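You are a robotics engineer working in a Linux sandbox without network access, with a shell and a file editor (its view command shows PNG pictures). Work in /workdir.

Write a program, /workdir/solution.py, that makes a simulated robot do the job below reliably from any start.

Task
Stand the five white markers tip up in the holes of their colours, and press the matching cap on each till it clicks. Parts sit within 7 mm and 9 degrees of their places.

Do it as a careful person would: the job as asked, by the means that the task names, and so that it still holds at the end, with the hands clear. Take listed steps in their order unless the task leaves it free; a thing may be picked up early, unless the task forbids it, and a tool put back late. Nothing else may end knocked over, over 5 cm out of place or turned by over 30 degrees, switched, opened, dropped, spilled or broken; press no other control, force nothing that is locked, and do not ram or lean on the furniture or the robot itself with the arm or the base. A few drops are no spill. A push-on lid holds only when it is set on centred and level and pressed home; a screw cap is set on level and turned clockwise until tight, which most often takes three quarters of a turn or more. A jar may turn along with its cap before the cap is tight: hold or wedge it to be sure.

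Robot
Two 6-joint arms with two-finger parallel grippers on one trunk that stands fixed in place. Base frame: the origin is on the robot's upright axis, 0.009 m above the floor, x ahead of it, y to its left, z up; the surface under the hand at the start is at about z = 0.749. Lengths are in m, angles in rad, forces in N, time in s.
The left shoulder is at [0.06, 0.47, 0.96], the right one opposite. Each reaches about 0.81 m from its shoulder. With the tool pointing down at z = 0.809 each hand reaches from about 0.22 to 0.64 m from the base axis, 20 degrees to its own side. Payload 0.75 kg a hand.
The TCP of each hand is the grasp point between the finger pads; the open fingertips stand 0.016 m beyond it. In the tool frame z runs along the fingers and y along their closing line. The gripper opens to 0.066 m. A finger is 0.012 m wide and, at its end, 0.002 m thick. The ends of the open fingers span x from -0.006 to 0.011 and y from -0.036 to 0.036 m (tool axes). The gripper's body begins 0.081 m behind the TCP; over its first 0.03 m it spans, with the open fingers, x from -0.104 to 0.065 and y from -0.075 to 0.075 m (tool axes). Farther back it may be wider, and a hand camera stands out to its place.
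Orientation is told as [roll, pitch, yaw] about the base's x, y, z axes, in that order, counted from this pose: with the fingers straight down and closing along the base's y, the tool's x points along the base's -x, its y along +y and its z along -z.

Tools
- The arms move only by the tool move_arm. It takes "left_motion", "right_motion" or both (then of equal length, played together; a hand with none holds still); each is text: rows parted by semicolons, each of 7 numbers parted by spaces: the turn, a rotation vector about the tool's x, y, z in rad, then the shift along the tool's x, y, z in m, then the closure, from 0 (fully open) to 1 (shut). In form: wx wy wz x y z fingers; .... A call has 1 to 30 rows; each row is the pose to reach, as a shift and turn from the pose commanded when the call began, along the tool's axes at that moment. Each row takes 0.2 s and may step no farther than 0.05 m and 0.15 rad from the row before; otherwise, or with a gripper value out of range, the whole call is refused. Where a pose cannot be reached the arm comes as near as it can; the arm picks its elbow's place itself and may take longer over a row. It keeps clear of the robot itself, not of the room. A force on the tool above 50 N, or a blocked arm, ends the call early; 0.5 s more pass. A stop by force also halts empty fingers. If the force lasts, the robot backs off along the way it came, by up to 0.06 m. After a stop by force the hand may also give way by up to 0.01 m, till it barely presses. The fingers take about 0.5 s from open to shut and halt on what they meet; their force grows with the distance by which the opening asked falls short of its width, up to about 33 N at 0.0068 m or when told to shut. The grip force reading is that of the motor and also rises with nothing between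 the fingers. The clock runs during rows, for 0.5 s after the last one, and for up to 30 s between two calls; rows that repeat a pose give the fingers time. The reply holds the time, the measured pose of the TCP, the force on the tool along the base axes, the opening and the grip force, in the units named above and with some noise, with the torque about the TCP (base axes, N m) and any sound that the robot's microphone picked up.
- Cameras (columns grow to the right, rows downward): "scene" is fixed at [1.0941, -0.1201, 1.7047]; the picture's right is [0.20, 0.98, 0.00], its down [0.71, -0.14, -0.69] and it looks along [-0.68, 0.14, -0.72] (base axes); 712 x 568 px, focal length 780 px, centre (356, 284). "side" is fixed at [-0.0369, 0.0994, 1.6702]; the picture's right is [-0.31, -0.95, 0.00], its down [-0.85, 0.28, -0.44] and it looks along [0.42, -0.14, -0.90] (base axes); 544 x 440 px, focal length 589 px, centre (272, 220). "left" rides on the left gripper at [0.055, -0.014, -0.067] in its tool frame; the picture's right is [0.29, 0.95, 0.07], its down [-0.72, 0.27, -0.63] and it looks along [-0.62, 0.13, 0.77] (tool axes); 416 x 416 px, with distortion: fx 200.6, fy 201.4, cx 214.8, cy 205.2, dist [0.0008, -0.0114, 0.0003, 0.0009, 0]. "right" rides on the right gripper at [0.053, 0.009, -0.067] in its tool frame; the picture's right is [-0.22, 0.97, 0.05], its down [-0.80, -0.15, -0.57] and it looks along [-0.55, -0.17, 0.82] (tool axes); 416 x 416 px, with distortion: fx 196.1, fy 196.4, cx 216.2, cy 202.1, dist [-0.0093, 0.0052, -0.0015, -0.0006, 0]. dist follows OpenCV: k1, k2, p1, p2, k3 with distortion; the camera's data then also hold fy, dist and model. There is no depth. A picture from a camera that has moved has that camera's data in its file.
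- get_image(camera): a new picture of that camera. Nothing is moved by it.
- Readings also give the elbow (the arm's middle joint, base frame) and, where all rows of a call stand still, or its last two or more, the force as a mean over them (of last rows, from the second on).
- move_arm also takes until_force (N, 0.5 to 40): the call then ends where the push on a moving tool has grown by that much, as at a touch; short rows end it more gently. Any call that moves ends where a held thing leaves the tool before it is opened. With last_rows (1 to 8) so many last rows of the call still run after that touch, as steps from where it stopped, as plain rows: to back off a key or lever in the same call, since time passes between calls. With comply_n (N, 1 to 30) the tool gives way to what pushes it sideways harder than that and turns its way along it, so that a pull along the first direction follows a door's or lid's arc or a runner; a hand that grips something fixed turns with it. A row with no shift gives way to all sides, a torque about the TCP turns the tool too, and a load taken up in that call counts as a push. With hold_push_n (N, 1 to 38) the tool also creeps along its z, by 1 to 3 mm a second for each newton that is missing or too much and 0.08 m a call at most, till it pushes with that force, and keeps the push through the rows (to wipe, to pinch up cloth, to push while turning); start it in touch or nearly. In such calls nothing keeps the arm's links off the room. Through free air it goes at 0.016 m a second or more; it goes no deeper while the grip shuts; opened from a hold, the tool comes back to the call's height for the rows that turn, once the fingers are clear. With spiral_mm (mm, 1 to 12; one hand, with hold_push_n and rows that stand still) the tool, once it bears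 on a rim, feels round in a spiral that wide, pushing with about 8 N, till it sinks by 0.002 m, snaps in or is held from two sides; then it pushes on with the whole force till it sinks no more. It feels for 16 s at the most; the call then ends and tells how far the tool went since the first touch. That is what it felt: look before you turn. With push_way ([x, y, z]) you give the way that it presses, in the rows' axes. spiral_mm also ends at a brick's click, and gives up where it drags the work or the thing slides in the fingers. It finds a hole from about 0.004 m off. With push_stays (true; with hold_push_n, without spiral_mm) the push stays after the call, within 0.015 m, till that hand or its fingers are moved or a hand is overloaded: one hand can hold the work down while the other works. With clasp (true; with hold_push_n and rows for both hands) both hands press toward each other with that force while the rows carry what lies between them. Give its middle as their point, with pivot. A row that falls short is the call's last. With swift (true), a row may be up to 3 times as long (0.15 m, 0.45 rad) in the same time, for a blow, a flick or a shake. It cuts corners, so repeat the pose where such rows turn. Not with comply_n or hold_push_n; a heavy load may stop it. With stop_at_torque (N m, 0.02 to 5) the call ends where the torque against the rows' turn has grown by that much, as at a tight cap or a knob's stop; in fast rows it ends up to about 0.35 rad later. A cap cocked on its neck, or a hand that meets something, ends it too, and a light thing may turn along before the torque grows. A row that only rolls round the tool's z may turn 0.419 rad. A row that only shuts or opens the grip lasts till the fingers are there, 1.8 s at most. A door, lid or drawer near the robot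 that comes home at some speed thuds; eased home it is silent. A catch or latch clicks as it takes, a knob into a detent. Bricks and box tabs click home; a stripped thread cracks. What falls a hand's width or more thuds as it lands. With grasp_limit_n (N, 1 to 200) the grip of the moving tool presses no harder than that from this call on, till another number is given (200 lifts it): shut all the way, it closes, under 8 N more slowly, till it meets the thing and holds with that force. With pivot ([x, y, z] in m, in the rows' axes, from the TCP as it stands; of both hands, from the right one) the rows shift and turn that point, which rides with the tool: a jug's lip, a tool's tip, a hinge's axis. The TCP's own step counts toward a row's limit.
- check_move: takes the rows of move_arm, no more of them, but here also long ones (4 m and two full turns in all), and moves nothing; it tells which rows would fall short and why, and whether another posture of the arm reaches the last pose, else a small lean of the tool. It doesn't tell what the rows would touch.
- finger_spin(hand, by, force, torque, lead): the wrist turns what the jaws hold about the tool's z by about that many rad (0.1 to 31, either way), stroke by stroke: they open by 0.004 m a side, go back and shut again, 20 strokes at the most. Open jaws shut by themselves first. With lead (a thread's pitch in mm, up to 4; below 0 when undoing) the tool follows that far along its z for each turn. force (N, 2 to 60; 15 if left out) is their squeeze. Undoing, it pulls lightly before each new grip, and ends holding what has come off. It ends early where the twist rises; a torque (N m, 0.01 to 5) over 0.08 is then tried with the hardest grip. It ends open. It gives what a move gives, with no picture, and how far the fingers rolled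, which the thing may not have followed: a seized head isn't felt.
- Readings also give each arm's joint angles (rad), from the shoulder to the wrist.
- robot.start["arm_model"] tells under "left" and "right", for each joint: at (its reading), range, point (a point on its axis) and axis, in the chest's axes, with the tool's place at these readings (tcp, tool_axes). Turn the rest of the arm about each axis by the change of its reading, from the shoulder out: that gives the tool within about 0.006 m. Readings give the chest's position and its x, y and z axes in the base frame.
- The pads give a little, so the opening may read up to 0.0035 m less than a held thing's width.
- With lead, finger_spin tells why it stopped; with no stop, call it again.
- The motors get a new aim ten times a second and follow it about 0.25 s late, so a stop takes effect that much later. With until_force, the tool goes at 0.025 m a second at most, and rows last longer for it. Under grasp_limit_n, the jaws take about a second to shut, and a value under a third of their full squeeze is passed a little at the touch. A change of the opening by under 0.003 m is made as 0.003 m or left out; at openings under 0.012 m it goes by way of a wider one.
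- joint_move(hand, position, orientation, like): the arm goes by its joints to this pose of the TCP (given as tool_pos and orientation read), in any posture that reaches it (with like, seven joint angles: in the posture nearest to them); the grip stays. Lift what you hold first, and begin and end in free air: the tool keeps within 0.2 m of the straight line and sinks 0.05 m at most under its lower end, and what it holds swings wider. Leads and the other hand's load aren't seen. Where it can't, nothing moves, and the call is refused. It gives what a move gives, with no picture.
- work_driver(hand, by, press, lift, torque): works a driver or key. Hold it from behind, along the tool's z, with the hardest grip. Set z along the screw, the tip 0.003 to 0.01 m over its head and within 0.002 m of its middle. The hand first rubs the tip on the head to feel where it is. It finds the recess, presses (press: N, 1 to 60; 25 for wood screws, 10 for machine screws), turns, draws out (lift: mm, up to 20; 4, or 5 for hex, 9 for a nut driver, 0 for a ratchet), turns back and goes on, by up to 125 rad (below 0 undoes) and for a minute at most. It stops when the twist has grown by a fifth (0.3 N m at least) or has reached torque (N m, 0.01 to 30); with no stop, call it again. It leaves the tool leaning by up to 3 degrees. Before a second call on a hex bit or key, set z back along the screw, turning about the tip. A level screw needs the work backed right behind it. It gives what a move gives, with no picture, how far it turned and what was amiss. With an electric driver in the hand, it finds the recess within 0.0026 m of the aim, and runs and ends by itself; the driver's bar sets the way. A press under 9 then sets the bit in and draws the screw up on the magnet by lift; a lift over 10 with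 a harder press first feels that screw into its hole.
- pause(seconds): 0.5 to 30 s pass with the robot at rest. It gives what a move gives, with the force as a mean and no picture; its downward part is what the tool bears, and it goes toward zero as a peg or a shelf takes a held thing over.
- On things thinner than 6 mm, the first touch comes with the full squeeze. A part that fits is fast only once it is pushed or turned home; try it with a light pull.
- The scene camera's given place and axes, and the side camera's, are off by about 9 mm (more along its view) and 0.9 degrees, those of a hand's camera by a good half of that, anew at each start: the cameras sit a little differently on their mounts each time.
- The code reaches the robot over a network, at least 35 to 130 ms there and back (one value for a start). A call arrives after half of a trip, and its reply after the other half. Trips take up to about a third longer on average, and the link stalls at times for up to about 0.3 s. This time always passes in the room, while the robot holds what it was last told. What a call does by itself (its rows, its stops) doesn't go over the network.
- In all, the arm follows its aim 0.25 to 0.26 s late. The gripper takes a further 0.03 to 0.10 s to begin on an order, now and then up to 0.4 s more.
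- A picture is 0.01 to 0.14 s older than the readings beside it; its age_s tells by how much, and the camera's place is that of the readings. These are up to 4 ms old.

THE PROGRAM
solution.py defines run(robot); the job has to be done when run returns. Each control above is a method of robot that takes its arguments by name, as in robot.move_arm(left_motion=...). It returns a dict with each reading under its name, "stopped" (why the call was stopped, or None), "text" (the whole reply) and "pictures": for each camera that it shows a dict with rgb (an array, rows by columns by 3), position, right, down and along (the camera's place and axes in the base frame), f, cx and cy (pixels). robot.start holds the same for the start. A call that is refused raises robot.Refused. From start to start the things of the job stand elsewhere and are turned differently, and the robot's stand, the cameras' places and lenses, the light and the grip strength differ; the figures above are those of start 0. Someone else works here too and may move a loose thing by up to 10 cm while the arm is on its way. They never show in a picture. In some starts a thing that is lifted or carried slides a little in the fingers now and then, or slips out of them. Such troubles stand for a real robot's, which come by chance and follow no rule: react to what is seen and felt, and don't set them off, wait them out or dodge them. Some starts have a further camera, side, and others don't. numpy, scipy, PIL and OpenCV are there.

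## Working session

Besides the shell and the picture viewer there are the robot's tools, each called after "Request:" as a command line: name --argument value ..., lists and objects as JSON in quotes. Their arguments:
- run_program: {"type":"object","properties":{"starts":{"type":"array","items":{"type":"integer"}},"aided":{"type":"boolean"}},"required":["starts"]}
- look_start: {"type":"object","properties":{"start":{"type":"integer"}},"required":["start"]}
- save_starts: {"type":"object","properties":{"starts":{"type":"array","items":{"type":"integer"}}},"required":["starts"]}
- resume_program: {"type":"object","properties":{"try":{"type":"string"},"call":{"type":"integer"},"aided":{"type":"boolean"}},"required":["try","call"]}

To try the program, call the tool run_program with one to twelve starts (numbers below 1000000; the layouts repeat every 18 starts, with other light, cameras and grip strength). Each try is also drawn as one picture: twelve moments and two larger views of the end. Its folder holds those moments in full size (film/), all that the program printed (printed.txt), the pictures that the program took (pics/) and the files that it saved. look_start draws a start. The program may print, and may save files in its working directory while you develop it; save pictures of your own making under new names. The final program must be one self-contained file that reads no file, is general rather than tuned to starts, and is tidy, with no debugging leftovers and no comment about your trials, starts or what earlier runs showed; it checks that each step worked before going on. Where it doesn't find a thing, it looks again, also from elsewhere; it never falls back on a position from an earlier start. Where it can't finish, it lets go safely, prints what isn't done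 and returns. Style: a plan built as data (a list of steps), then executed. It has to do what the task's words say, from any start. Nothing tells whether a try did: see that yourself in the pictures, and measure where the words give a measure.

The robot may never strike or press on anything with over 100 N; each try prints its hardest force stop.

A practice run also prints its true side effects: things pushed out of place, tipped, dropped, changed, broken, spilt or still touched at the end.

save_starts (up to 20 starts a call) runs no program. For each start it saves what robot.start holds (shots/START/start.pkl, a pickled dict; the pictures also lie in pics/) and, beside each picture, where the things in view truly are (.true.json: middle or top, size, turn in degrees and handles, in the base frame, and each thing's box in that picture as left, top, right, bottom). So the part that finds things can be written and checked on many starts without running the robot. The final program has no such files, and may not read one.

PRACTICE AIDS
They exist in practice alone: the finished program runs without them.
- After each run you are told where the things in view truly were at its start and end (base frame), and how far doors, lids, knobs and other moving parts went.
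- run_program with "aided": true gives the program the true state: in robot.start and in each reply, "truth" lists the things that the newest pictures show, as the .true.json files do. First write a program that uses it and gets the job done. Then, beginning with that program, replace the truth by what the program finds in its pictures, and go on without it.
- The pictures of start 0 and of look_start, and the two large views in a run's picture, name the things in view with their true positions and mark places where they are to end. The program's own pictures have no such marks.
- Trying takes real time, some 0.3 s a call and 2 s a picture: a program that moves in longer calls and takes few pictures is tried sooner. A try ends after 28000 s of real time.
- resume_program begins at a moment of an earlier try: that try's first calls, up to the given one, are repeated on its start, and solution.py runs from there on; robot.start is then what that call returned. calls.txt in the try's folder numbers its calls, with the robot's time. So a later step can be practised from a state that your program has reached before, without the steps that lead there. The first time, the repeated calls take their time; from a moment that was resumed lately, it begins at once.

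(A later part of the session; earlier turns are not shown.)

```bash
cd /workdir && cat src/e_arm.py src/f_hand.py src/g_world.py src/h_plan.py
```

```text
# ---------------------------------------------------------------- the arms

TOOL_DOWN = np.diag([-1.0, 1.0, -1.0])
UPPER_ARM, FOREARM, HAND = np.array([0.06, 0, 0.3]), 0.3, 0.1995
LOWEST = np.array([-2.5, -1.5, 0.66, -2.9, 0.33, -2.93])
HIGHEST = np.array([2.5, 1.15, 2.9, 2.9, 2.08, 2.93])
FRICTION = np.array([0.0016, 0.0125, 0.0055, 0.002, 0.003, 0.002])
SAG = np.array([0, 0.031, 0.024, 0.13, 0.06, 0])
COMPLIANCE = np.array([0.004, 0.004, 0.0035, 0.010, 0.0045, 0.03])
LINK_WEIGHTS = np.array([0.7, 0.8, 0.3])
WIDEST = 0.066
BRISK, STEADY, GENTLE, CREEPING = 0.03, 0.012, 0.006, 0.003


class Arm:
    """One arm. `joints` are as read, `aim` as commanded; `errors` lead from read to true poses.

    The errors are a twist of the arm's foot, an offset for each joint and a twist of the hand.
    The wrist always bends the same way, so no path between two postures meets its singularity.
    """

    spread = np.array([0.02] * 3 + [0.012] * 3 + [0.02, 0.02, 0.02, 0.06, 0.05, 0.05] + [0.006] * 3 + [0.0015] * 3)

    def __init__(self, robot, side):
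        mirror = 1 if side == 'right' else -1
        self.robot, self.side = robot, side
        self.shoulder = np.array([0.06, -0.47 * mirror, 0.96])
        self.rest = self.nominal_joints(frame(TOOL_DOWN, self.shoulder + (0.27, 0, 0.06)))
        self.errors = np.zeros(18)
        self.read(robot.start)
        self.opening = self.width
        self.way = np.zeros(6, int)
        self.leads = np.outer([0, 1, -1], FRICTION)
        self.aim = self.joints - self.sag(self.joints)
        self.mount = inverse(self.chain(self.joints)[0]) @ given_pose(robot.start['pictures'][side])
        self.camera_in_tool = self.mount
        self.load = self.hold = self.grasp = None
        self.clicked, self.refused = False, []

    def read(self, reply):
        axes = Rotation.from_euler('xyz', reply[f'{self.side}_orientation']).as_matrix() @ TOOL_DOWN
        self.joints = self.nominal_joints(frame(axes, reply[f'{self.side}_tool_pos']))
        self.width = reply[f'{self.side}_gripper_width']
        self.force = np.array(reply[f'{self.side}_contact_force'])

    def chain(self, joints):
        """The tool's nominal pose, with a point on each joint's axis and the axes."""
        turned = [np.eye(3)]
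        for angle, axis in zip(joints - (0, 0, np.pi / 2, 0, 0, 0), (Z, Y, Y, X, Y, X)):
            turned.append(turned[-1] @ rot(angle * axis))
        elbow = self.shoulder + turned[2] @ UPPER_ARM
        wrist = elbow + turned[3][:, 0] * FOREARM
        tool = frame(turned[6][:, ::-1] * (-1, 1, 1), wrist + turned[6][:, 0] * HAND)
        axes = [link[:, column] for link, column in zip(turned[1:], (2, 1, 1, 0, 1, 0))]
        return tool, np.array([self.shoulder, self.shoulder, elbow, wrist, wrist, wrist]), np.array(axes)

    def nominal_joints(self, tool):
        wrist = tool[:3, 3] - tool[:3, 2] * HAND - self.shoulder
        out, span, upper = norm(wrist[:2]), norm(wrist), norm(UPPER_ARM)
        rise = np.arctan2(wrist[2], out) + np.arccos(min((upper**2 + span**2 - FOREARM**2) / (2 * upper * span), 1))
        lean = np.arctan2(UPPER_ARM[2], UPPER_ARM[0]) - rise
        pitch = np.arctan2(upper * np.sin(rise) - wrist[2], out - upper * np.cos(rise))
        m = (rot(heading(wrist) * Z) @ rot(pitch * Y)).T @ (tool[:3, 2::-1] * (1, 1, -1))
        return np.array([heading(wrist), lean, pitch - lean + np.pi / 2, np.arctan2(m[1, 0], -m[2, 0]),
                         np.arccos(np.clip(m[0, 0], -1, 1)), np.arctan2(m[0, 1], m[0, 2])])

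    def foot(self, errors):
        return frame(at=self.shoulder) @ from_twist(errors[:6]) @ frame(at=-self.shoulder)

    def tool_at(self, joints, errors=None):
        errors = self.errors if errors is None else errors
        return self.foot(errors) @ self.chain(joints + errors[6:12])[0] @ from_twist(errors[12:])

    def camera(self, joints, errors):
        return self.tool_at(joints, errors) @ self.camera_in_tool

    @property
    def tool(self):
        return self.tool_at(self.joints)

    @property
    def blocked(self):
        """Whether the force on the tool is more than the joints' friction makes it seem."""
        return norm(self.force) > 21

    def joints_for(self, tool):
        """The readings at which the fingers truly have this pose."""
        nominal = inverse(self.foot(self.errors)) @ tool @ inverse(from_twist(self.errors[12:]))
        return self.nominal_joints(nominal) - self.errors[6:12]

    def room(self, joints):
        """How far the joints are from the ends of their useful ranges, and from postures that were refused."""
        return min([np.min([joints - LOWEST, HIGHEST - joints]),
                    *(abs(joints - posture).max() - 0.06 for posture in self.refused)])

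    def sag(self, joints):
        tool, points, axes = self.chain(joints)
        masses = np.array([points[2], points[3], tool[:3, 3]])
        levers = (np.cross(masses - points[:, None], -Z) * axes[:, None]).sum(-1)
        levers[3:, 0] = 0
        return SAG * (levers @ LINK_WEIGHTS)

    def give(self, joints, force):
        """How far beyond these joints to aim for the tool to push with this force."""
        tool, points, axes = self.chain(joints)
        return COMPLIANCE * (np.cross(axes, tool[:3, 3] - points) @ force)

    def play(self, aims, **options):
        """Send joint aims as rows, which count from the pose that was last commanded."""
        origin = inverse(self.chain(self.aim)[0])
        rows = [(*to_twist(origin @ self.chain(aim)[0]), np.clip(1 - self.opening / WIDEST, 0, 1)) for aim in aims]
        options[f'{self.side}_motion'] = '; '.join(' '.join(f'{value:.5f}' for value in row) for row in rows)
        reply = self.robot.move_arm(**options)
        self.read(reply)
        self.clicked |= bool(re.search(r'heard.*(click|snap)', reply['text']))
        trace_heard(reply)
        if self.load and 'left the tool' in (reply['stopped'] or ''):
            self.load.state = 'lost'
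        out_of_reach = 'out of reach' in reply['text']
        if out_of_reach:
            self.refused.append(aims[-1])
        if out_of_reach or reply['stopped']:
            self.aim = self.joints - self.sag(self.joints)
            raise StepFailed(f'the {self.side} arm fell short ({reply["stopped"] or "out of reach"})')
        self.aim = aims[-1]

    def move(self, postures, pace):
        """Go through the postures, aiming beyond each by what weight and friction will take back."""
        aims = [self.aim]
        for last, posture in zip([self.joints, *postures], postures):
            moving = abs(posture - last) > 0.001 / len(postures)
            self.way[moving] = np.sign(posture - last)[moving]
            aims.append(posture - self.sag(posture) + self.leads[self.way, range(6)])
        aims = self.paced(aims, pace)
        for first in range(0, len(aims), 20):
            self.play(aims[first:first + 20])

    def learn(self):
        """After a move in free air, note by how much each joint's aim had to lead it."""
        usual = self.way * FRICTION
        lead = usual + np.clip(self.aim - self.joints + self.sag(self.joints) - usual, -0.014, 0.014)
        self.leads[self.way, range(6)] += 0.6 * (lead - self.leads[self.way, range(6)])
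        return lead

    def swing(self, postures):
        self.move(postures, BRISK)
        self.aim = self.joints - self.sag(self.joints) + self.learn()

    def paced(self, aims, pace):
        """Aims along the same path, the tool going no more than `pace` metres from one to the next."""
        fine = np.vstack([np.linspace(a, b, int(abs(b - a).max() / 0.1) + 2) for a, b in zip(aims, aims[1:])])
        tools = [self.chain(aim)[0] for aim in fine]
        twists = np.array([to_twist(inverse(a) @ b) for a, b in zip(tools, tools[1:])])
        gone = np.r_[0, np.cumsum(np.maximum(norm(twists[:, :3]) / 4.5, norm(twists[:, 3:])) + 1e-9)]
        stations = np.linspace(0, gone[-1], int(gone[-1] / pace) + 2)[1:]
        return np.array([np.interp(stations, gone, column) for column in fine.T]).T

    def glide(self, tool, pace=GENTLE):
        """Go toward a pose in a straight line. The arm is soft, so it stops short at what it meets."""
        start = self.tool
        twist = to_twist(inverse(start) @ tool)
        shares = np.linspace(0, 1, int(norm(twist[3:]) / 0.02) + 2)[1:]
        postures = [self.joints_for(start @ from_twist(twist * share)) for share in shares]
        if self.room(postures[-1]) < -0.07 or abs(np.diff([self.joints, *postures], axis=0)).max() > 1:
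            raise StepFailed(f"a pose is out of the {self.side} arm's reach")
        self.move(postures, pace)

    def settle(self, tool, tolerance):
        """Glide to a pose in free air, and correct until the readings agree with it."""
        for _ in range(7):
            self.glide(tool)
            miss = norm(self.tool[:3, 3] - tool[:3, 3])
            if miss > 0.006 and self.blocked:
                raise StepFailed(f'something is in the way of the {self.side} hand')
            self.learn()
            if miss < tolerance or self.blocked:
                break

    def set_fingers(self, opening):
        if abs(opening - self.opening) > 0.001:
            self.opening = opening
            self.play([self.aim] * 2)
# ---------------------------------------------------------------- the shape of a hand

FINGER_OUTLINE = np.array([[-15.2, 3.5, -20], [-2.35, 0, 16], [7.25, 0, 16], [7.25, 2.3, 16], [14.6, 17.9, -20]]) / 1000
FINGER_ROOT = np.array([[19, 3, -38], [23, 3, -60], [23, 37, -60], [-31, 3, -63], [-31, 37, -63]]) / 1000
FLANK = frame(rot(-1.77 * Y), (0.0113, 0, -0.004))
FINGER_EDGES = ((0, 1, 14), (1, 2, 6), (3, 4, 14))

Piece = namedtuple('Piece', 'corners planes')


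def piece(*boxes):
    """The convex hull of boxes, each given as ranges of x, y and z in millimetres."""
    corners = np.unique([corner for box in boxes for corner in itertools.product(*box)], axis=0) / 1000
    return Piece(corners, np.unique(ConvexHull(corners).equations.round(6), axis=0))


FINGER = piece(((-2.4, 7.3), (0, 2.3), (16,)), ((-15.2, 14.6), (0, 18), (-20,)), ((-24, 21), (0, 40), (-75,)))
HAND_BODY = (
    piece(((-42, 42), (-78, 78), (-118, -73))),
    piece(((35, 77), (-30, 30), (-104, -57))),
    piece(((-110, -30), (-28, 28), (-148, -79))),
    piece(((-40, 40), (-40, 40), (-225, -110))),
)


def on_finger(points, side, opening):
    return (points + opening / 2 * Y) * (1, side, 1)


def seen_from(picture, pose):
    view = copy.copy(picture)
    view.pose = pose
    return view


def mask_fingers(picture, camera_in_tool, sides=(-1, 1)):
    """Mark the pixels of a hand's picture that its own fingers cover."""
    view, mask = seen_from(picture, camera_in_tool), np.zeros_like(picture.hidden)
    for side in sides:
        pixels = view.project(on_finger(np.vstack([FINGER_OUTLINE, FINGER_ROOT]), side, picture.opening))
        cv2.fillConvexPoly(mask, cv2.convexHull(pixels.round().astype(np.int32)), 1)
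    picture.hidden = cv2.dilate(mask, np.ones((5, 5), np.uint8))


def locate_fingers(arm, pictures):
    """The camera's pose between the fingertips, which are all that stays dark in every picture."""
    brightness = np.percentile([picture.rgb.mean(2) for picture in pictures], 85, axis=0).astype(np.float32)
    twist, prior = np.zeros(6), 1 / np.array([0.005] * 3 + [0.005] * 3) ** 2
    for reach in (30, 24, 16, 12, 8, 5, 3, 2, 2):
        view, rows = seen_from(pictures[0], arm.mount @ from_twist(twist)), []
        for side, (first, second, count) in itertools.product((-1, 1), FINGER_EDGES):
            corners = on_finger(FINGER_OUTLINE, side, view.opening)
            points = np.linspace(corners[first], corners[second], count + 2)[1:-1]
            pixels = view.project(points)
            normal = unit((pixels[-1] - pixels[0])[::-1] * (1, -1))
            normals = np.outer(np.sign((pixels - view.project(corners).mean(0)) @ normal), normal)
            values = sample(brightness, tracks(pixels, normals, reach))
            offsets, found = steepest_fall(-values, values < 0.35, values > 0.5)
            slopes = twist_slopes(carry(inverse(view.pose), points), view.slopes(points, normals) @ view.pose[:3, :3])
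            rows.append(np.c_[slopes, offsets][found])
        rows = np.vstack(rows)
        weighted = rows * 2 * robust_weights(rows[:, 6:], reach)
        normal = weighted[:, :6].T @ weighted
        twist -= np.linalg.solve(normal[:, :6] + np.diag(prior), normal[:, 6] + twist * prior)
    if (abs(rows[:, 6]) < 1).sum() < 30:
        raise StepFailed(f'the {arm.side} fingertips were not found')
    return arm.mount @ from_twist(twist)
# ---------------------------------------------------------------- what is known of the workplace

USUAL_TABLE = 0.757


class FixedCamera:
    spread = np.array([0.014] * 3 + [0.012] * 3)
    joints = None

    def __init__(self, data):
        self.mount, self.errors = given_pose(data), np.zeros(6)

    def camera(self, _, errors):
        return self.mount @ from_twist(errors)


class World:
    def __init__(self, robot):
        self.robot = robot
        self.arms = [Arm(robot, side) for side in ('left', 'right')]
        self.cameras = {arm.side: arm for arm in self.arms}
        self.fixed = [name for name in robot.start['pictures'] if name not in self.cameras]
        self.cameras.update({name: FixedCamera(robot.start['pictures'][name]) for name in self.fixed})
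        self.whites = {name: [] for name in self.cameras}
        self.markers = {colour: Part('marker', colour) for colour in COLOURS}
        self.caps = {colour: Part('cap', colour) for colour in COLOURS}
        self.parts = [*self.markers.values(), *self.caps.values()]
        self.forget()

    def forget(self):
        """Go back to what is known without a survey."""
        self.insets = dict.fromkeys(self.cameras, EDGE_INSET)
        self.table, self.scale = USUAL_TABLE, 1.0
        self.stand, self.bare, self.calibrated, self.paints = None, None, False, {}
        for camera in self.cameras.values():
            camera.errors = np.zeros(len(camera.spread))

    def hole(self, colour):
        return carry(self.stand.pose, self.stand.holes[colour] * self.scale)

    def look(self, name):
        data = self.robot.get_image(camera=name)['pictures'][name]
        picture, camera = Picture(name, data, self.table, self.whites[name]), self.cameras[name]
        if camera in self.arms:
            picture.joints = camera.joints = camera.nominal_joints(picture.pose @ inverse(camera.mount))
            picture.opening = camera.width
            mask_fingers(picture, camera.camera_in_tool)
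        return self.correct(picture)

    def overview(self):
        return [self.look(name) for name in self.fixed]

    def correct(self, picture):
        camera = self.cameras[picture.camera]
        picture.pose, picture.inset = camera.camera(picture.joints, camera.errors), self.insets[picture.camera]
        return picture

    def calibrate(self, pictures):
        """Find stand and markers, and the errors of arms and cameras that make all pictures agree."""
        found = [seen for picture in pictures for seen in sight_stand(picture, self.table, self.scale, NEAR_TABLE)]
        if not found:
            raise StepFailed('the stand was not found')
        self.stand = most_agreed(found).thing
        found = [seen._replace(thing=self.stand) for seen in found if seen.thing.order == self.stand.order]
        for picture in pictures:
            found += sight_parts(self.markers.values(), picture, self.table, self.scale, NEAR_TABLE)
        best = {(seen.picture, seen.thing): seen for seen in sorted(found, key=lambda seen: seen.quality)}
        things = list(dict.fromkeys(seen.thing for seen in found))
        for thing in things:
            pose = most_agreed([seen for seen in best.values() if seen.thing is thing]).pose
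            thing.pose = self.resting(thing, pose)
        for reach in (400, 200, 100, 50, 25, 12, 6, 6):
            self.adjust(pictures, things, reach,
                        {key: landmark_misses(seen, seen.thing.pose, self.scale) for key, seen in best.items()})
        for reach in (5, 3, 2, 2, 2):
            edges = {(picture, thing): picture.edges(thing.patches, thing.pose, self.scale, reach)
                     for picture in pictures for thing in things}
            self.adjust(pictures, things, reach, {key: value for key, value in edges.items() if value})
        for arm in self.arms:
            agreeing = [picture for (picture, thing), value in edges.items()
                        if picture.camera == arm.side and thing is self.stand and value and value.match > 0.6]
            trace('calibrated', arm.side, len(agreeing), self.table * 1e3, self.scale)
            if len(agreeing) < 4:
                raise StepFailed(f"the {arm.side} hand's pictures of the stand do not agree")
        self.calibrated = True

    def resting(self, thing, pose):
        """The nearest pose in which a thing rests flat on the table."""
        if thing is self.stand:
            axes, height = rot(heading(pose[:3, 0]) * Z), STAND_SIZE[2]
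        else:
            axes, height = lying_pose(Z, pose[:3, 2], 0)[:3, :3], HALF_WIDTH
        return frame(axes, (*pose[:2, 3], self.table + height * self.scale))

    def adjust(self, pictures, things, reach, observed):
        """One least-squares step for table, scale, each camera's errors and inset, and the things."""
        sizes = [2] + [len(camera.spread) + 1 for camera in self.cameras.values()] + [3] * len(things)
        ends = np.cumsum(sizes)
        block = dict(zip([*self.cameras, *things], map(slice, ends, ends[1:])))
        values, spread = np.zeros(ends[-1]), np.ones(ends[-1])
        values[:2], spread[:2] = (self.table - USUAL_TABLE, self.scale - 1), (0.01, 0.025)
        for name, camera in self.cameras.items():
            values[block[name]] = *camera.errors, self.insets[name] - EDGE_INSET
            spread[block[name]] = *camera.spread, 0.3
        normal, gradient = np.diag(1 / spread**2), values / spread**2
        motions = {picture: camera_motions(self.cameras[picture.camera], picture.joints) for picture in pictures}
        for (picture, thing), edges in observed.items():
            levers = edges.points - (*thing.pose[:2, 3], self.table)
            rows = np.zeros((len(levers), ends[-1]))
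            rows[:, :2] = np.c_[edges.slopes[:, 2], (edges.slopes * levers).sum(1)]
            rows[:, block[thing]] = twist_slopes(levers, edges.slopes)[:, 2:5]
            rows[:, block[picture.camera]] = np.c_[-twist_slopes(edges.points, edges.slopes) @ motions[picture].T,
                                                   -edges.solid]
            weights = robust_weights(edges.misses, reach) ** 2
            normal += rows.T * weights @ rows
            gradient += rows.T * weights @ edges.misses
        step = -np.linalg.solve(normal, gradient)
        self.table, self.scale = self.table + step[0], self.scale + step[1]
        for name, camera in self.cameras.items():
            camera.errors = camera.errors + step[block[name]][:-1]
            self.insets[name] += step[block[name]][-1]
        for thing in things:
            turn, x, y = step[block[thing]]
            thing.pose = self.resting(thing, frame(rot(turn * Z) @ thing.pose[:3, :3], thing.pose[:3, 3] + (x, y, 0)))
        for picture in pictures:
            self.correct(picture)


def camera_motions(camera, joints):
    """The twist, in the base frame, that a unit of each error gives to the camera."""
    back = inverse(camera.camera(joints, camera.errors))
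    moved = np.array([camera.camera(joints, camera.errors + nudge) @ back for nudge in 1e-6 * np.eye(len(camera.errors))])
    return moved[:, (2, 0, 1, 0, 1, 2), (1, 2, 0, 3, 3, 3)] / 1e-6
# ---------------------------------------------------------------- room to move

PLATFORM = np.array([-0.5, -0.7, 0]), np.array([0.17, 0.7, 0.84])
PLATFORM_EDGE = PLATFORM[1] * (1, 0, 1) + np.outer(np.linspace(-0.2, 0.2, 41), Y)
VIEW_RAY = unit(np.array([-0.33, 0, 0.95]))
STAND_TOP = np.array([(x, y, 0) for x in np.linspace(-0.5, 0.5, 27) for y in np.linspace(-0.5, 0.5, 7)])


def spine(world, part, pose):
    """Balls (x, y, z, radius) that fill a part."""
    length = LENGTH[part.kind] * world.scale
    centres = carry(pose, np.outer(np.linspace(0.005, length - 0.005, int(length / 0.01) + 1), Z))
    return np.c_[centres, np.full(len(centres), 0.008)]


def pillars(world, colours):
    """Balls that cover the markers of these colours as they stand, loosely, in their holes."""
    return np.array([(*world.hole(colour) + height * Z, 0.008 + 0.03 * height - tapering * max(0, height - 0.055))
                     for colour in colours for height in np.linspace(0.005, 0.085, 9)
                     for tapering in [0.2 * (world.caps[colour].state == 'lying')]]).reshape(-1, 4)


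def obstacles(world, without=(), standing=()):
    """Balls that cover the stand, the parts, and the markers of the `standing` colours as if they stood."""
    if not world.calibrated:
        return np.array([[0.45, 0, world.table, 0]])
    top = carry(world.stand.pose, STAND_TOP * STAND_SIZE * world.scale)
    lying = [spine(world, part, part.pose) for part in world.parts if part.state == 'lying' and part not in without]
    colours = [colour for colour, marker in world.markers.items()
               if marker not in without and (marker.state in ('placed', 'lost') or colour in standing)]
    return np.vstack([np.c_[top, np.zeros(len(top))], *lying, pillars(world, colours)])


def gap(shape, centres, radii):
    return ((centres @ shape.planes[:, :3].T + shape.planes[:, 3]).max(1) - radii).min()


def finger_gap(centres, radii, opening):
    return gap(FINGER, np.c_[centres[:, 0], abs(centres[:, 1]) - opening / 2, centres[:, 2]], radii)


def clearance(world, arm, joints, balls, opening):
    """The least distance from fingers, hand and forearm to the balls, and from the hand to the furniture."""
    tool = arm.tool_at(joints)
    centres, radii = carry(inverse(tool), balls[:, :3]), balls[:, 3]
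    corners = carry(tool, np.vstack([shape.corners for shape in HAND_BODY]))
    nominal, (_, _, elbow, wrist, _, _), _ = arm.chain(joints)
    edge = carry(inverse(nominal), PLATFORM_EDGE + nominal[1, 3] * Y)
    return min(finger_gap(centres, radii, opening), finger_gap(edge, 0.007, opening),
               min(gap(shape, centres, radii) for shape in HAND_BODY) - 0.003,
               min(gap(shape, edge, 0.005) for shape in HAND_BODY),
               (distance_to_segment(balls[:, :3], elbow, wrist) - radii).min() - 0.05,
               corners[:, 2].min() - world.table,
               distance_to_box(corners, *PLATFORM).min())


def headroom(world, arm, joints, balls):
    """The clearance of a travelling arm, whose fingertips and load have to keep off the table too."""
    tool = arm.tool_at(joints)
    own = np.array([[*tool[:3, 3], 0.02]])
    if arm.load:
        own = np.vstack([own, spine(world, arm.load, tool @ arm.grasp)])
    return min(clearance(world, arm, joints, balls, arm.width),
               (own[:, 2] - own[:, 3]).min() - world.table - 0.015,
               (norm(own[:, None, :3] - balls[:, :3]) - own[:, 3:] - balls[:, 3]).min())


def travel(world, arm, goal):
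    """Swing to a posture, raising shoulder and elbow on the way as far as it takes to stay clear."""
    balls, shares = obstacles(world), np.linspace(0, 1, 31)
    straight = np.linspace(arm.joints, goal, len(shares))
    at_ends = [headroom(world, arm, joints, balls) - 0.003 for joints in (arm.joints, goal)]
    wanted = min(0.02 if world.calibrated else 0.07, *at_ends)
    best, best_room = None, 0.002
    for height, elbow, steepness in [(0, 0, 1), *itertools.product((0.1, 0.2, 0.35, 0.5, 0.7), (0, 0.7, -0.5), (3, 12))]:
        hump = np.minimum(1, steepness * np.minimum(shares, 1 - shares))
        path = straight + np.outer(hump * height, (0, -1, elbow, 0, 0, 0))
        if min(arm.room(joints) for joints in path) < min(0, arm.room(path[0]), arm.room(goal)) - 1e-6:
            continue
        room = min(headroom(world, arm, joints, balls) for joints in (*path[1:-1], *(path[1:] + path[:-1]) / 2))
        if room > best_room or room >= wanted:
            best, best_room = path, room
        if room >= wanted:
            break
    if best is None:
        raise StepFailed(f'no free way for the {arm.side} arm')
    arm.swing(best[1:])


def park(world, arm):
    if abs(arm.joints - arm.rest).max() > 0.1:
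        travel(world, arm, arm.rest)


def make_way_for(world, arm):
    for other in world.arms:
        if other is not arm:
            park(world, other)


def hand_axes(yaw, tilt, roll):
    """A hand pointing down with its camera side toward `yaw`, the fingers tilted toward that side."""
    return rot(yaw * Z) @ rot((np.pi + roll) * X) @ rot(tilt * Y)


def viewpoints(world, arm, target, distance, tilts):
    """Postures in which the hand camera looks at the target."""
    balls, postures = obstacles(world), []
    for yaw, tilt, roll in itertools.product(np.radians(range(0, 360, 30)), tilts, (0, -0.35, 0.35)):
        axes = hand_axes(yaw, tilt, roll)
        joints = arm.joints_for(frame(axes, target - axes @ (VIEW_RAY * distance + arm.mount[:3, 3])))
        if arm.room(joints) > 0 and headroom(world, arm, joints, balls) > (0.025 if world.calibrated else 0.07):
            postures.append(joints)
    return postures


def most_telling(arm, postures, visited):
    """The posture whose picture would add most to what the visited ones tell of the arm's errors."""
    def information(joints):
        motions = camera_motions(arm, joints) * arm.spread[:, None]
        at_tool = motions[:, 3:] + np.cross(motions[:, :3], arm.tool_at(joints)[:3, 3])
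        rows = np.c_[motions[:, :3] / 0.005, at_tool / 0.001]
        return rows @ rows.T

    known = sum(map(information, visited), np.eye(len(arm.spread)))
    return max(postures, key=lambda joints: np.linalg.slogdet(known + information(joints))[1]
               - 0.15 * abs(joints - arm.joints).max())
```

```bash
cd /workdir && cat src/i_holds.py src/j_survey.py
```

```text
# ---------------------------------------------------------------- ways to hold a part

Hold = namedtuple('Hold', 'at tilt roll turn opening')
LOOSE, NARROW, ENDWISE = 0.020, 0.024, 0.046
TIP_MIDDLE = np.array([0.0024, 0, 0.016])
TIP_GAP, GRAZE = 0.0005, 0.004
HOVER, STAND_OFF = 0.06, 0.05
WORKING_HOLDS = {
    'marker': [Hold(0.052, 0.42, roll, 0, NARROW) for roll in (0, 0.1, -0.1)],
    'cap': [Hold(0.019, tilt, 0, 0, NARROW) for tilt in (0.42, 0.3, 0.15)],
}
CAP_TILTS = (0, 0.35, -0.35, 0.6, -0.7, -0.9)
MOVING_HOLDS = {
    'marker': [Hold(at, tilt, roll, turn, NARROW if abs(roll) < 0.3 else LOOSE)
               for at in (0.058, 0.035, 0.078) for tilt in (0, 0.35, -0.4, 0.6)
               for roll in (0, 0.12, -0.12, 0.24, -0.24, 0.42, -0.42) for turn in (0, np.pi)],
    'cap': [Hold(0.017, tilt, roll, turn, NARROW if abs(roll) < 0.3 else LOOSE)
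            for tilt in CAP_TILTS for roll in (0, 0.2, -0.2, 0.35, -0.35) for turn in (0, np.pi)]
    + [Hold(0.017, tilt, 0, turn, ENDWISE) for tilt in CAP_TILTS for turn in (np.pi / 2, -np.pi / 2)],
}
UPRIGHT_HOLDS = {kind: [Hold(at, tilt, 0, turn, NARROW) for tilt in (-0.7, 0.6) for turn in np.radians(range(0, 360, 15))]
                 for kind, at in (('marker', 0.065), ('cap', 0.017))}
HARDEST_PRESS = 40
EASY = 0.35


def pick_pose(world, pose, hold):
    """Where the tool takes a lying part, the fingertips just off the table."""
    axes = hand_axes(bearing(pose) + np.pi + hold.turn, hold.tilt, hold.roll)
    lowest_corner = abs(axes[2, :2]) @ (0.0048, hold.opening / 2)
    beyond = (HALF_WIDTH * world.scale - TIP_GAP - lowest_corner) / -axes[2, 2]
    return frame(axes, carry(pose, hold.at * world.scale * Z) + axes @ (beyond * Z - TIP_MIDDLE))


def laying_hold(hold, grasp):
    """The hold by which a part that sits like this in the fingers comes down as level as it can."""
    if hold.opening == ENDWISE:
        return hold
    across, _, ahead = grasp[:3, 2]
    return hold._replace(tilt=np.clip(np.arctan(ahead / (across or 1e-9)), -0.9, 0.6), roll=0, turn=np.pi * (across > 0))


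def upright_pose(grasp, at, yaw, axis=Z):
    """Where the tool, pointing toward `yaw`, holds a part along `axis` with its lower end at `at`."""
    up = grasp[:3, 2]
    ahead = unit(Z - up * up[2])
    axes = rot(np.cross(Z, axis)) @ rot(yaw * Z) @ np.array([ahead, np.cross(up, ahead), up])
    return frame(axes, at - axes @ grasp[:3, 3])


def drawn_back(tool, distance):
    return shifted(tool, -distance * tool[:3, 2])


def ease(world, arm, tools, balls, opening, press=0):
    """1 where the arm passes these poses with room to spare, 0 or less where it cannot."""
    postures = np.array([arm.joints_for(tool) for tool in tools])
    room = min(arm.room(joints) for joints in (*postures, postures[0] + arm.give(postures[0], -press * Z)))
    if room <= 0 or np.ptp(postures, axis=0).max() > 1:
        return -1
    return min(1, room / 0.15, *(clearance(world, arm, joints, balls, opening) / 0.007 for joints in postures))


def ease_of_pick(world, arm, pose, hold, balls):
    tool = pick_pose(world, pose, hold)
    return ease(world, arm, [shifted(tool, rise * Z) for rise in (0, HOVER / 2, HOVER)], balls, hold.opening)


def best_approach(world, arm, part, grasp, standing=()):
    """The ease and the yaw of the best way to bring a part, held like this, to its hole."""
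    balls = obstacles(world, (part, world.markers[part.colour]), standing)
    heights = (-0.019, 0.01) if part.kind == 'marker' else (SHOULDER - HOLE_DEPTH, LENGTH['marker'] - HOLE_DEPTH + 0.01)
    options = []
    for turn in np.radians(range(0, 360, 10)):
        yaw = heading(world.stand.pose[:3, 1]) + turn
        tools = [upright_pose(grasp, world.hole(part.colour) + height * Z, yaw) for height in heights]
        tools += [drawn_back(tool, STAND_OFF) for tool in tools]
        worth = ease(world, arm, tools, balls, LOOSE, HARDEST_PRESS / 2 * (part.kind == 'cap'))
        options.append((worth * (1 - 0.3 * np.sin(turn) ** 2), yaw))
    return max(options)


def planned_grasp(world, hold):
    pose = lying_pose(Z, X, 0)
    return inverse(pick_pose(world, pose, hold)) @ pose


def working_options(world, part, standing=()):
    """For each arm and hold, the ease with which the part can then be brought to its hole."""
    return {(arm, hold): 0.85 ** rank * best_approach(world, arm, part, planned_grasp(world, hold), standing)[0]
            for arm in world.arms for rank, hold in enumerate(WORKING_HOLDS[part.kind])}


def is_level(pose):
    return abs(pose[2, 2]) < 0.15


def best_pick(world, options, pose, balls):
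    """The ease, the arm and the hold of the best of these options for a part that lies at this pose."""
    rated = [(worth * ease_of_pick(world, arm, pose, hold, balls) if worth > 0 and is_level(pose) else -1, arm, hold)
             for (arm, hold), worth in options.items()]
    return max(rated, key=lambda option: option[0])


def free_places(world, part):
    """Poses on the bare table, clear of the other things, in which the part could lie. Near ones first."""
    others = obstacles(world, [part])[:, :2]
    length = LENGTH[part.kind] * world.scale
    middles = MAP_GRID[::12, ::12][world.bare[::12, ::12]]
    for middle in middles[np.argsort(norm(middles - carry(part.pose, length / 2 * Z)[:2]))]:
        for turn in np.radians([0, 45, -45, 90, -90, 135, -135, 180]):
            axis = rot((bearing(part.pose) + turn) * Z) @ X
            pose = lying_pose(np.r_[middle, world.table + HALF_WIDTH * world.scale], axis, length)
            points = spine(world, part, pose)[:, :2]
            cells = np.clip((points - MAP_GRID[0, 0]) / MAP_CELL, 0, np.array(world.bare.shape) - 1).astype(int)
            if world.bare[tuple(cells.T)].all() and norm(points[:, None] - others).min() > 0.036:
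                yield pose


def sureness(hold):
    """A hold is less sure the more the hand leans, and least where a pad can wedge in a cap's mouth."""
    return (1 - 2 * abs(hold.roll)) * (1 - 0.5 * hold.tilt ** 2) * (0.15 if hold.opening == ENDWISE else 1)


def ways_to_move(world, part, balls):
    """The best few ways in which each arm can lift a part just to move it, with the ease of each."""
    holds = (UPRIGHT_HOLDS if abs(part.pose[2, 2]) > 0.97 else MOVING_HOLDS)[part.kind]
    ways = [(ease_of_pick(world, arm, part.pose, hold, balls) * sureness(hold), arm, hold)
            for arm in world.arms for hold in holds]
    ways = sorted((way for way in ways if way[0] > 0), key=lambda way: -way[0])
    return [way for arm in world.arms for way in [way for way in ways if way[1] is arm][:3]]


def plan_relocation(world, part, options, later_balls, least):
    """An arm, a hold and a new place for a part, from which one of the options is easier than `least`."""
    balls = obstacles(world, [part])
    ways = ways_to_move(world, part, balls) or ways_to_move(world, part, balls - (0, 0, 0, GRAZE))
    if not ways or max(options.values()) <= least:
        return None
    best, best_worth = None, 0
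    for pose in itertools.islice(free_places(world, part), 2500):
        afterwards = best_pick(world, options, pose, later_balls)[0]
        for worth, arm, hold in ways if afterwards > least else ():
            level = laying_hold(hold, inverse(pick_pose(world, part.pose, hold)) @ part.pose)
            worth *= afterwards * ease_of_pick(world, arm, pose, level, balls)
            if worth > best_worth:
                best, best_worth = (arm, hold, pose), worth
        if best_worth > 0.75 * max(way[0] for way in ways) * max(options.values()):
            break
    return best
# ---------------------------------------------------------------- looking for the parts

SPOT = np.array([(0, y, z) for y in (-0.003, 0, 0.003) for z in (-0.004, 0, 0.004)])
SURE = 16
LIKE_ENOUGH = {'marker': 0.5, 'cap': 0.55}
AS_IT_LIES = np.array([0.01, 0.03, 0.3, 0.01, 0.01, 0.0015])
ANY_SLOPE = np.array([0.01, 0.3, 0.3, 0.01, 0.01, 0.01])
IN_HOLE = np.array([0.03, 0.03, 0.3, 0.001, 0.001, 0.0005])
ON_TIP = np.array([0.06, 0.06, 0.3, 0.0005, 0.0005, 0.001])
SPACE = np.moveaxis(np.mgrid[-0.16:0.16:0.004, -0.16:0.16:0.004, 0:0.15:0.004], 0, -1)


def middle(part, pose):
    return carry(pose, LENGTH[part.kind] / 2 * Z)


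def shade(world, points, pose, pictures):
    """The colour that the pictures show at these points of a part."""
    points = carry(pose, points.reshape(-1, 3) * world.scale)
    return np.median(np.vstack([sample(picture.rgb, picture.project(points)) for picture in pictures]), 0) + 1e-3


def matches(world, patches, pose, pictures):
    return sorted(value for picture in pictures if (value := match(patches, pose, world.scale, picture)) is not None)


def confirming(world, thing, pose, pictures):
    return [picture for picture in pictures if (match(thing.patches, pose, world.scale, picture) or 0) > 0.6]


def likeness(world, part, pose, pictures):
    """How surely the thing at this pose is the part, and no look-alike such as another pen's end."""
    values = matches(world, part.patches, pose, pictures)
    pictures = confirming(world, part, pose, pictures)
    if not pictures:
        return 0
    paint = shade(world, part.landmarks[:, None] + SPOT, pose, pictures)
    wanted = world.paints.get(part.colour, paint)
    beyond_ends = np.array([[shade(world, SPOT + (0, side, end), pose, pictures).max() for side in (0, -0.016, 0.016)]
                            for end in (-0.018, LENGTH[part.kind] + 0.018)])
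    dark_barrel = (beyond_ends[:, 1:].min(1) - beyond_ends[:, 0]).max()
    apart = min(norm(thing.pose[:2, 3] - pose[:2, 3]) for thing in (world.stand, *world.parts) if thing.pose is not None)
    taken = any(norm(carry(other.pose, other.landmarks) - middle(part, pose)).min() < 0.012
                for other in world.parts if other.state == 'lying' and other is not part)
    doubts = (2 * norm(paint / paint.sum() - wanted / wanted.sum()), 0.2 * abs(np.log(paint.sum() / wanted.sum())),
              max(0, dark_barrel - 0.3) * (part.kind == 'cap'), 1.5 * max(0, apart - 0.15), 0.25 * taken)
    return np.mean(values[len(values) // 2:]) - sum(doubts)


def reversed_cap(world, pose):
    return pose @ frame(rot(np.pi * X), LENGTH['cap'] * world.scale * Z)


def misfit(world, part, pose, picture):
    edges = picture.edges(part.patches, refit(world, part, pose, [picture], (3, 2, 2)), world.scale, 2)
    return np.minimum((edges.misses - np.median(edges.misses)) ** 2, 1).sum() if edges and edges.match else 0


def hollowness(end, picture):
    """Above 0 where a picture shows a dark opening in this end of a cap, below 0 where it shows none."""
    sight = picture.eye - end[:3, 3]
    facing = -unit(sight) @ end[:3, 2]
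    size = facing * 0.011 * picture.lens[0, 0] / norm(sight)
    if facing < 0.47 or size < 3 or not picture.shows(picture.project(carry(end, np.outer((-0.004, 0.02), Z)))).all():
        return 0
    up = unit(unit(sight) + facing * end[:3, 2])
    face, wall = (sample(picture.rgb, picture.project(points)).min(1) + 0.005
                  for points in (end[:3, 3] + np.outer(np.linspace(-0.002, 0.005, 11), up),
                                 carry(end, SPOT + 0.015 * Z) + HALF_WIDTH * up))
    return 12 * min(size / 6, 1) ** 2 * np.clip(2.5 * np.log(0.4 * np.median(wall) / face.min()), -1, 1.5)


def weigh_ends(world, cap, pictures):
    """Add up what speaks for either end being the mouth, which is hollow and not tapered. Put the origin there."""
    for picture, (sign, end) in itertools.product(pictures, ((1, cap.pose), (-1, reversed_cap(world, cap.pose)))):
        cap.certainty += sign * (hollowness(end, picture) - misfit(world, cap, end, picture))
    trace('ends', cap.name, cap.certainty)
    if cap.certainty < 0:
        cap.pose = reversed_cap(world, cap.pose)
    cap.certainty = min(abs(cap.certainty), 2 * SURE)


def whereabouts(world, parts, pictures, fallen=False):
    """The poses of those of the parts that calibrated pictures show lying or, if fallen, in any pose."""
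    sightings = [seen for picture in pictures
                 for seen in sight_parts(parts, picture, world.table, world.scale, ON_TABLE)]
    found = {}
    for part in parts:
        places = []
        for seen in sorted((seen for seen in sightings if seen.thing is part), key=lambda seen: -seen.quality):
            marks = carry(seen.pose, part.landmarks)
            if all(norm(marks - carry(pose, part.landmarks)).max() > 0.008 for pose in places):
                places.append(seen.pose)
        flat = [refit(world, part, pose, pictures, (3, 2, 2)) for pose in places[:6]]
        odd = odd_poses(world, part, pictures) if fallen else []
        rated = [(score - handicap, pose) for poses, handicap in ((flat, 0), (odd, 0.08)) for pose in poses
                 if (score := likeness(world, part, pose, pictures)) > LIKE_ENOUGH[part.kind]]
        trace('identify', part.name, [likeness(world, part, pose, pictures) for pose in flat], [likeness(world, part, pose, pictures) for pose in odd])
        if rated:
            found[part] = max(rated, key=lambda entry: entry[0])[1]
    return found


def identify(world, parts, pictures, fallen=False):
    """Note where these lost parts lie, and which way round, as far as the pictures show it."""
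    for part, pose in whereabouts(world, parts, pictures, fallen).items():
        part.pose, part.state, part.certainty = pose, 'lying', 0
        views = confirming(world, part, pose, pictures)
        world.paints.setdefault(part.colour, shade(world, part.landmarks[:, None] + SPOT, pose, views))
        if part.kind == 'cap':
            weigh_ends(world, part, views)


def refit(world, part, pose, pictures, reaches, spread=AS_IT_LIES):
    pivot = frame(rot(bearing(pose) * Z), carry(pose, part.landmarks * world.scale).mean(0))
    return fit_pose(part.patches, pose, world.scale, pictures, pivot, spread, reaches)


def colour_spots(world, part, pictures):
    """Points in the space round a part's last place that several pictures show in its colour."""
    points = (SPACE + (*part.pose[:2, 3], world.table)).reshape(len(SPACE), -1, 3)
    label = COLOURS.index(part.colour) + 1
    votes = sum(np.float32(sample(picture.labels, picture.project(points)) == label) for picture in pictures)
    votes = ndimage.gaussian_filter(np.maximum(votes - 1, 0).reshape(SPACE.shape[:3]), 1.3)
    peaks = (votes == ndimage.maximum_filter(votes, 5)) & (votes > 0.3)
    return points.reshape(SPACE.shape)[peaks][np.argsort(-votes[peaks])[:5]]


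def odd_poses(world, part, pictures):
    """Poses in which a fallen part may stand, lean or lie on something."""
    spots, scale = colour_spots(world, part, pictures), world.scale
    if part.kind == 'cap':
        poses = [sloping_pose(spot, axis, LENGTH['cap'] / 2) for spot in spots[:3] for axis in (Z, X, Y, X + Y, X - Y)
                 if norm((spot - world.hole(part.colour))[:2]) > 0.01]
    else:
        poses = [sloping_pose(band, band - butt, BAND_MIDDLE * scale) for butt, band in itertools.permutations(spots, 2)
                 if abs(norm(band - butt) - (BAND_MIDDLE - BUTT_MIDDLE) * scale) < 0.015]
    return [refit(world, part, pose, pictures, (6, 4, 2, 2), ANY_SLOPE) for pose in poses]


def standing_pose(world, marker, pictures, reaches):
    """How a marker leans in its hole, by its band in these pictures."""
    upright = frame(rot(heading(marker.pose[:3, 0]) * Z), world.hole(marker.colour) - HOLE_DEPTH * world.scale * Z)
    pose = fit_pose(marker.patches[1:2], upright, world.scale, pictures, upright, IN_HOLE, reaches)
    trace('lean', (pose[:3, 3] - world.hole(marker.colour)) * 1e3, pose[:3, 2] * 57.3, [match(marker.patches[1:2], pose, world.scale, p) or 0 for p in pictures])
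    return pose


def identify_in_place(world, part, pictures):
    """Note it if a lost part has dropped into its hole, or over the tip of its marker."""
    marker = world.markers[part.colour]
    if part is not marker and marker.state != 'placed':
        return
    pose = standing = standing_pose(world, marker, pictures, (6, 4, 2, 2))
    patches = marker.patches[1:2]
    if part is not marker:
        pose, patches = standing @ frame(at=(SHOULDER + 0.007) * world.scale * Z), part.patches
        pose = fit_pose(patches, pose, world.scale, pictures, pose, ON_TIP, (4, 3, 2, 2))
    trace('in place', part.name, (pose[:3, 3] - world.hole(part.colour)) * 1e3, matches(world, patches, pose, pictures))
    if len(values := matches(world, patches, pose, pictures)) > 1 and np.median(values) > 0.5:
        marker.pose, part.state, part.approach = standing, 'placed', None


def bare_table(world, pictures):
    """A map of where a part may be laid down: on the pale table, or on the dark mat beyond the parts."""
    points, balls = np.dstack([MAP_GRID, np.full(MAP_GRID.shape[:2], world.table)]), obstacles(world)
    beyond = MAP_GRID[..., 0] > balls[:, 0].min() + 0.1
    votes = 0
    for picture in pictures:
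        pixels = picture.project(points)
        steep = unit(picture.eye - points)[..., 2] > 0.5
        votes += (picture.shows(pixels) & steep) * ((sample(picture.greys, pixels) + beyond >= 2) - 0.45)
    plain, among = (votes > 0).astype(np.uint8), np.zeros(votes.shape, np.uint8)
    cells = ((balls[:, 1::-1] - MAP_GRID[0, 0, ::-1]) / MAP_CELL).astype(np.int32)
    for cell in cells:
        cv2.circle(plain, cell.tolist(), int(0.016 / MAP_CELL), 1, -1)
    around = np.vstack([cells + np.int32(step) for step in ((-40, 0), (40, 0), (-40, 60), (40, 60))])
    cv2.fillConvexPoly(among, cv2.convexHull(around), 1)
    return (cv2.distanceTransform(cv2.medianBlur(plain, 5), cv2.DIST_L2, 3) * MAP_CELL > 0.022) & (among > 0)


def check_stand(world, pictures):
    """See that the stand is still in its place, and follow it if it is not."""
    stand = world.stand
    pose = fit_pose(stand.patches, stand.pose, world.scale, pictures, stand.pose, UPRIGHT)
    if max(match(stand.patches, pose, world.scale, picture) or 0 for picture in pictures) < 0.4:
        found = [seen for picture in pictures for seen in sight_stand(picture, world.table, world.scale, UPRIGHT)]
        pose = most_agreed(found).pose if found else stand.pose
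    trace('stand', (pose[:3, 3] - stand.pose[:3, 3]) * 1e3, [match(stand.patches, pose, world.scale, p) for p in pictures])
    stand.pose = world.resting(stand, pose)


def look_from(world, arm, joints):
    make_way_for(world, arm)
    arm.set_fingers(WIDEST)
    travel(world, arm, joints)
    return world.look(arm.side)


def find_mouth(world, cap):
    """Look at the ends of a lying cap from low down until it is sure which of them is open."""
    centre, balls, views = middle(cap, cap.pose), obstacles(world, [cap]), []
    for arm in world.arms:
        for joints in viewpoints(world, arm, centre, 0.2, (-0.8, -0.55, -0.3, 0)):
            eye = arm.camera(joints, arm.errors)[:3, 3]
            if (distance_to_segment(balls[:, :3], centre, eye) - balls[:, 3]).min() > 0.015:
                views.append((abs(unit(eye - centre) @ cap.pose[:3, 2]), arm, joints))
    for _ in range(4):
        if cap.certainty >= SURE or not views:
            break
        _, arm, joints = max(views, key=lambda view: view[0])
        views = [view for view in views if view[1] is not arm or abs(view[2] - joints).max() > 0.4]
        picture = look_from(world, arm, joints)
        pose = refit(world, cap, cap.pose, [picture], (8, 4, 2, 2))
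        draw(picture, cap, pose, world)
        if confirming(world, cap, pose, [picture]):
            cap.pose = pose
            weigh_ends(world, cap, [picture])


def search(world, part):
    """Look for a part that is not where it was: by the fixed cameras, then from more and more places."""
    def promise(view):
        arm, joints = view
        eye = arm.camera(joints, arm.errors)[:3, 3]
        return min(arm.room(joints), 0.2) * min(0.2, *(norm(eye - picture.eye) for picture in pictures))

    make_way_for(world, None)
    pictures = world.overview()
    check_stand(world, pictures)
    last = world.stand.pose if part.pose is None else part.pose
    likely = whereabouts(world, [part], pictures).get(part, last)
    part.pose, part.state = last, 'lost'
    targets = [middle(part, pose) for pose in (likely, last, last)]
    targets += [*carry(world.stand.pose, np.outer((-0.08, 0.08), Y))]
    targets += [spot for arm in world.arms for spot in table_spots(world, arm)]
    for target in targets:
        views = [(arm, joints) for arm in world.arms
                 for joints in viewpoints(world, arm, np.r_[target[:2], world.table], 0.25, (-0.3, 0, 0.3))]
        if not views:
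            continue
        pictures.append(look_from(world, *max(views, key=promise)))
        identify_in_place(world, part, pictures)
        if part.state == 'lost':
            identify(world, [part], pictures, fallen=True)
        if part.state != 'lost':
            return
    raise StepFailed(f'the {part.name} was not found')


def keep_track(world):
    """Look over the table, and go to see any part that seems to lie somewhere else by now."""
    pictures = world.overview()
    check_stand(world, pictures)
    unseen = [part for part in world.parts if part.state == 'lying' and not confirming(world, part, part.pose, pictures)]
    for part, pose in whereabouts(world, unseen, pictures).items():
        trace('moved', part.name, (middle(part, pose) - middle(part, part.pose)) * 1e3)
        if 0.01 < norm(middle(part, pose) - middle(part, part.pose)) < 0.15:
            search(world, part)


# ---------------------------------------------------------------- the survey

def table_spots(world, arm):
    return [np.array([0.38, share * arm.shoulder[1], world.table]) for share in (0.7, 0.3, -0.1)]


def tour(world, arm, targets, tilts, pictures):
    """Take a picture of each target that the arm can look at, each from a new side."""
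    for target in targets:
        visited = [picture.joints for picture in pictures if picture.camera == arm.side]
        postures = [joints for joints in viewpoints(world, arm, target, 0.25, tilts)
                    if all(abs(joints - other).max() > 0.2 for other in visited)]
        if postures:
            travel(world, arm, most_telling(arm, postures, visited))
            pictures.append(world.look(arm.side))


def survey(world):
    """Look over the table with both hands, to calibrate the robot and to find all things."""
    world.forget()
    for arm in world.arms:
        arm.set_fingers(WIDEST)
        park(world, arm)
    pictures = world.overview()
    for arm in world.arms:
        first = len(pictures)
        tour(world, arm, table_spots(world, arm), (-0.1, 0.3), pictures)
        stands = [seen for picture in pictures for seen in sight_stand(picture, world.table, world.scale, NEAR_TABLE)]
        tour(world, arm, [most_agreed(stands).pose[:3, 3]] * 7 if stands else [], (-0.6, -0.15, 0.3), pictures)
        tour(world, arm, table_spots(world, arm)[::-1], (-0.1, 0.3), pictures)
        park(world, arm)
        arm.camera_in_tool = locate_fingers(arm, pictures[first:])
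        for picture in pictures[first:]:
            mask_fingers(picture, arm.camera_in_tool)
    world.calibrate(pictures)
    for parts in (world.markers, world.caps):
        identify(world, parts.values(), pictures)
    world.bare = bare_table(world, pictures)
```

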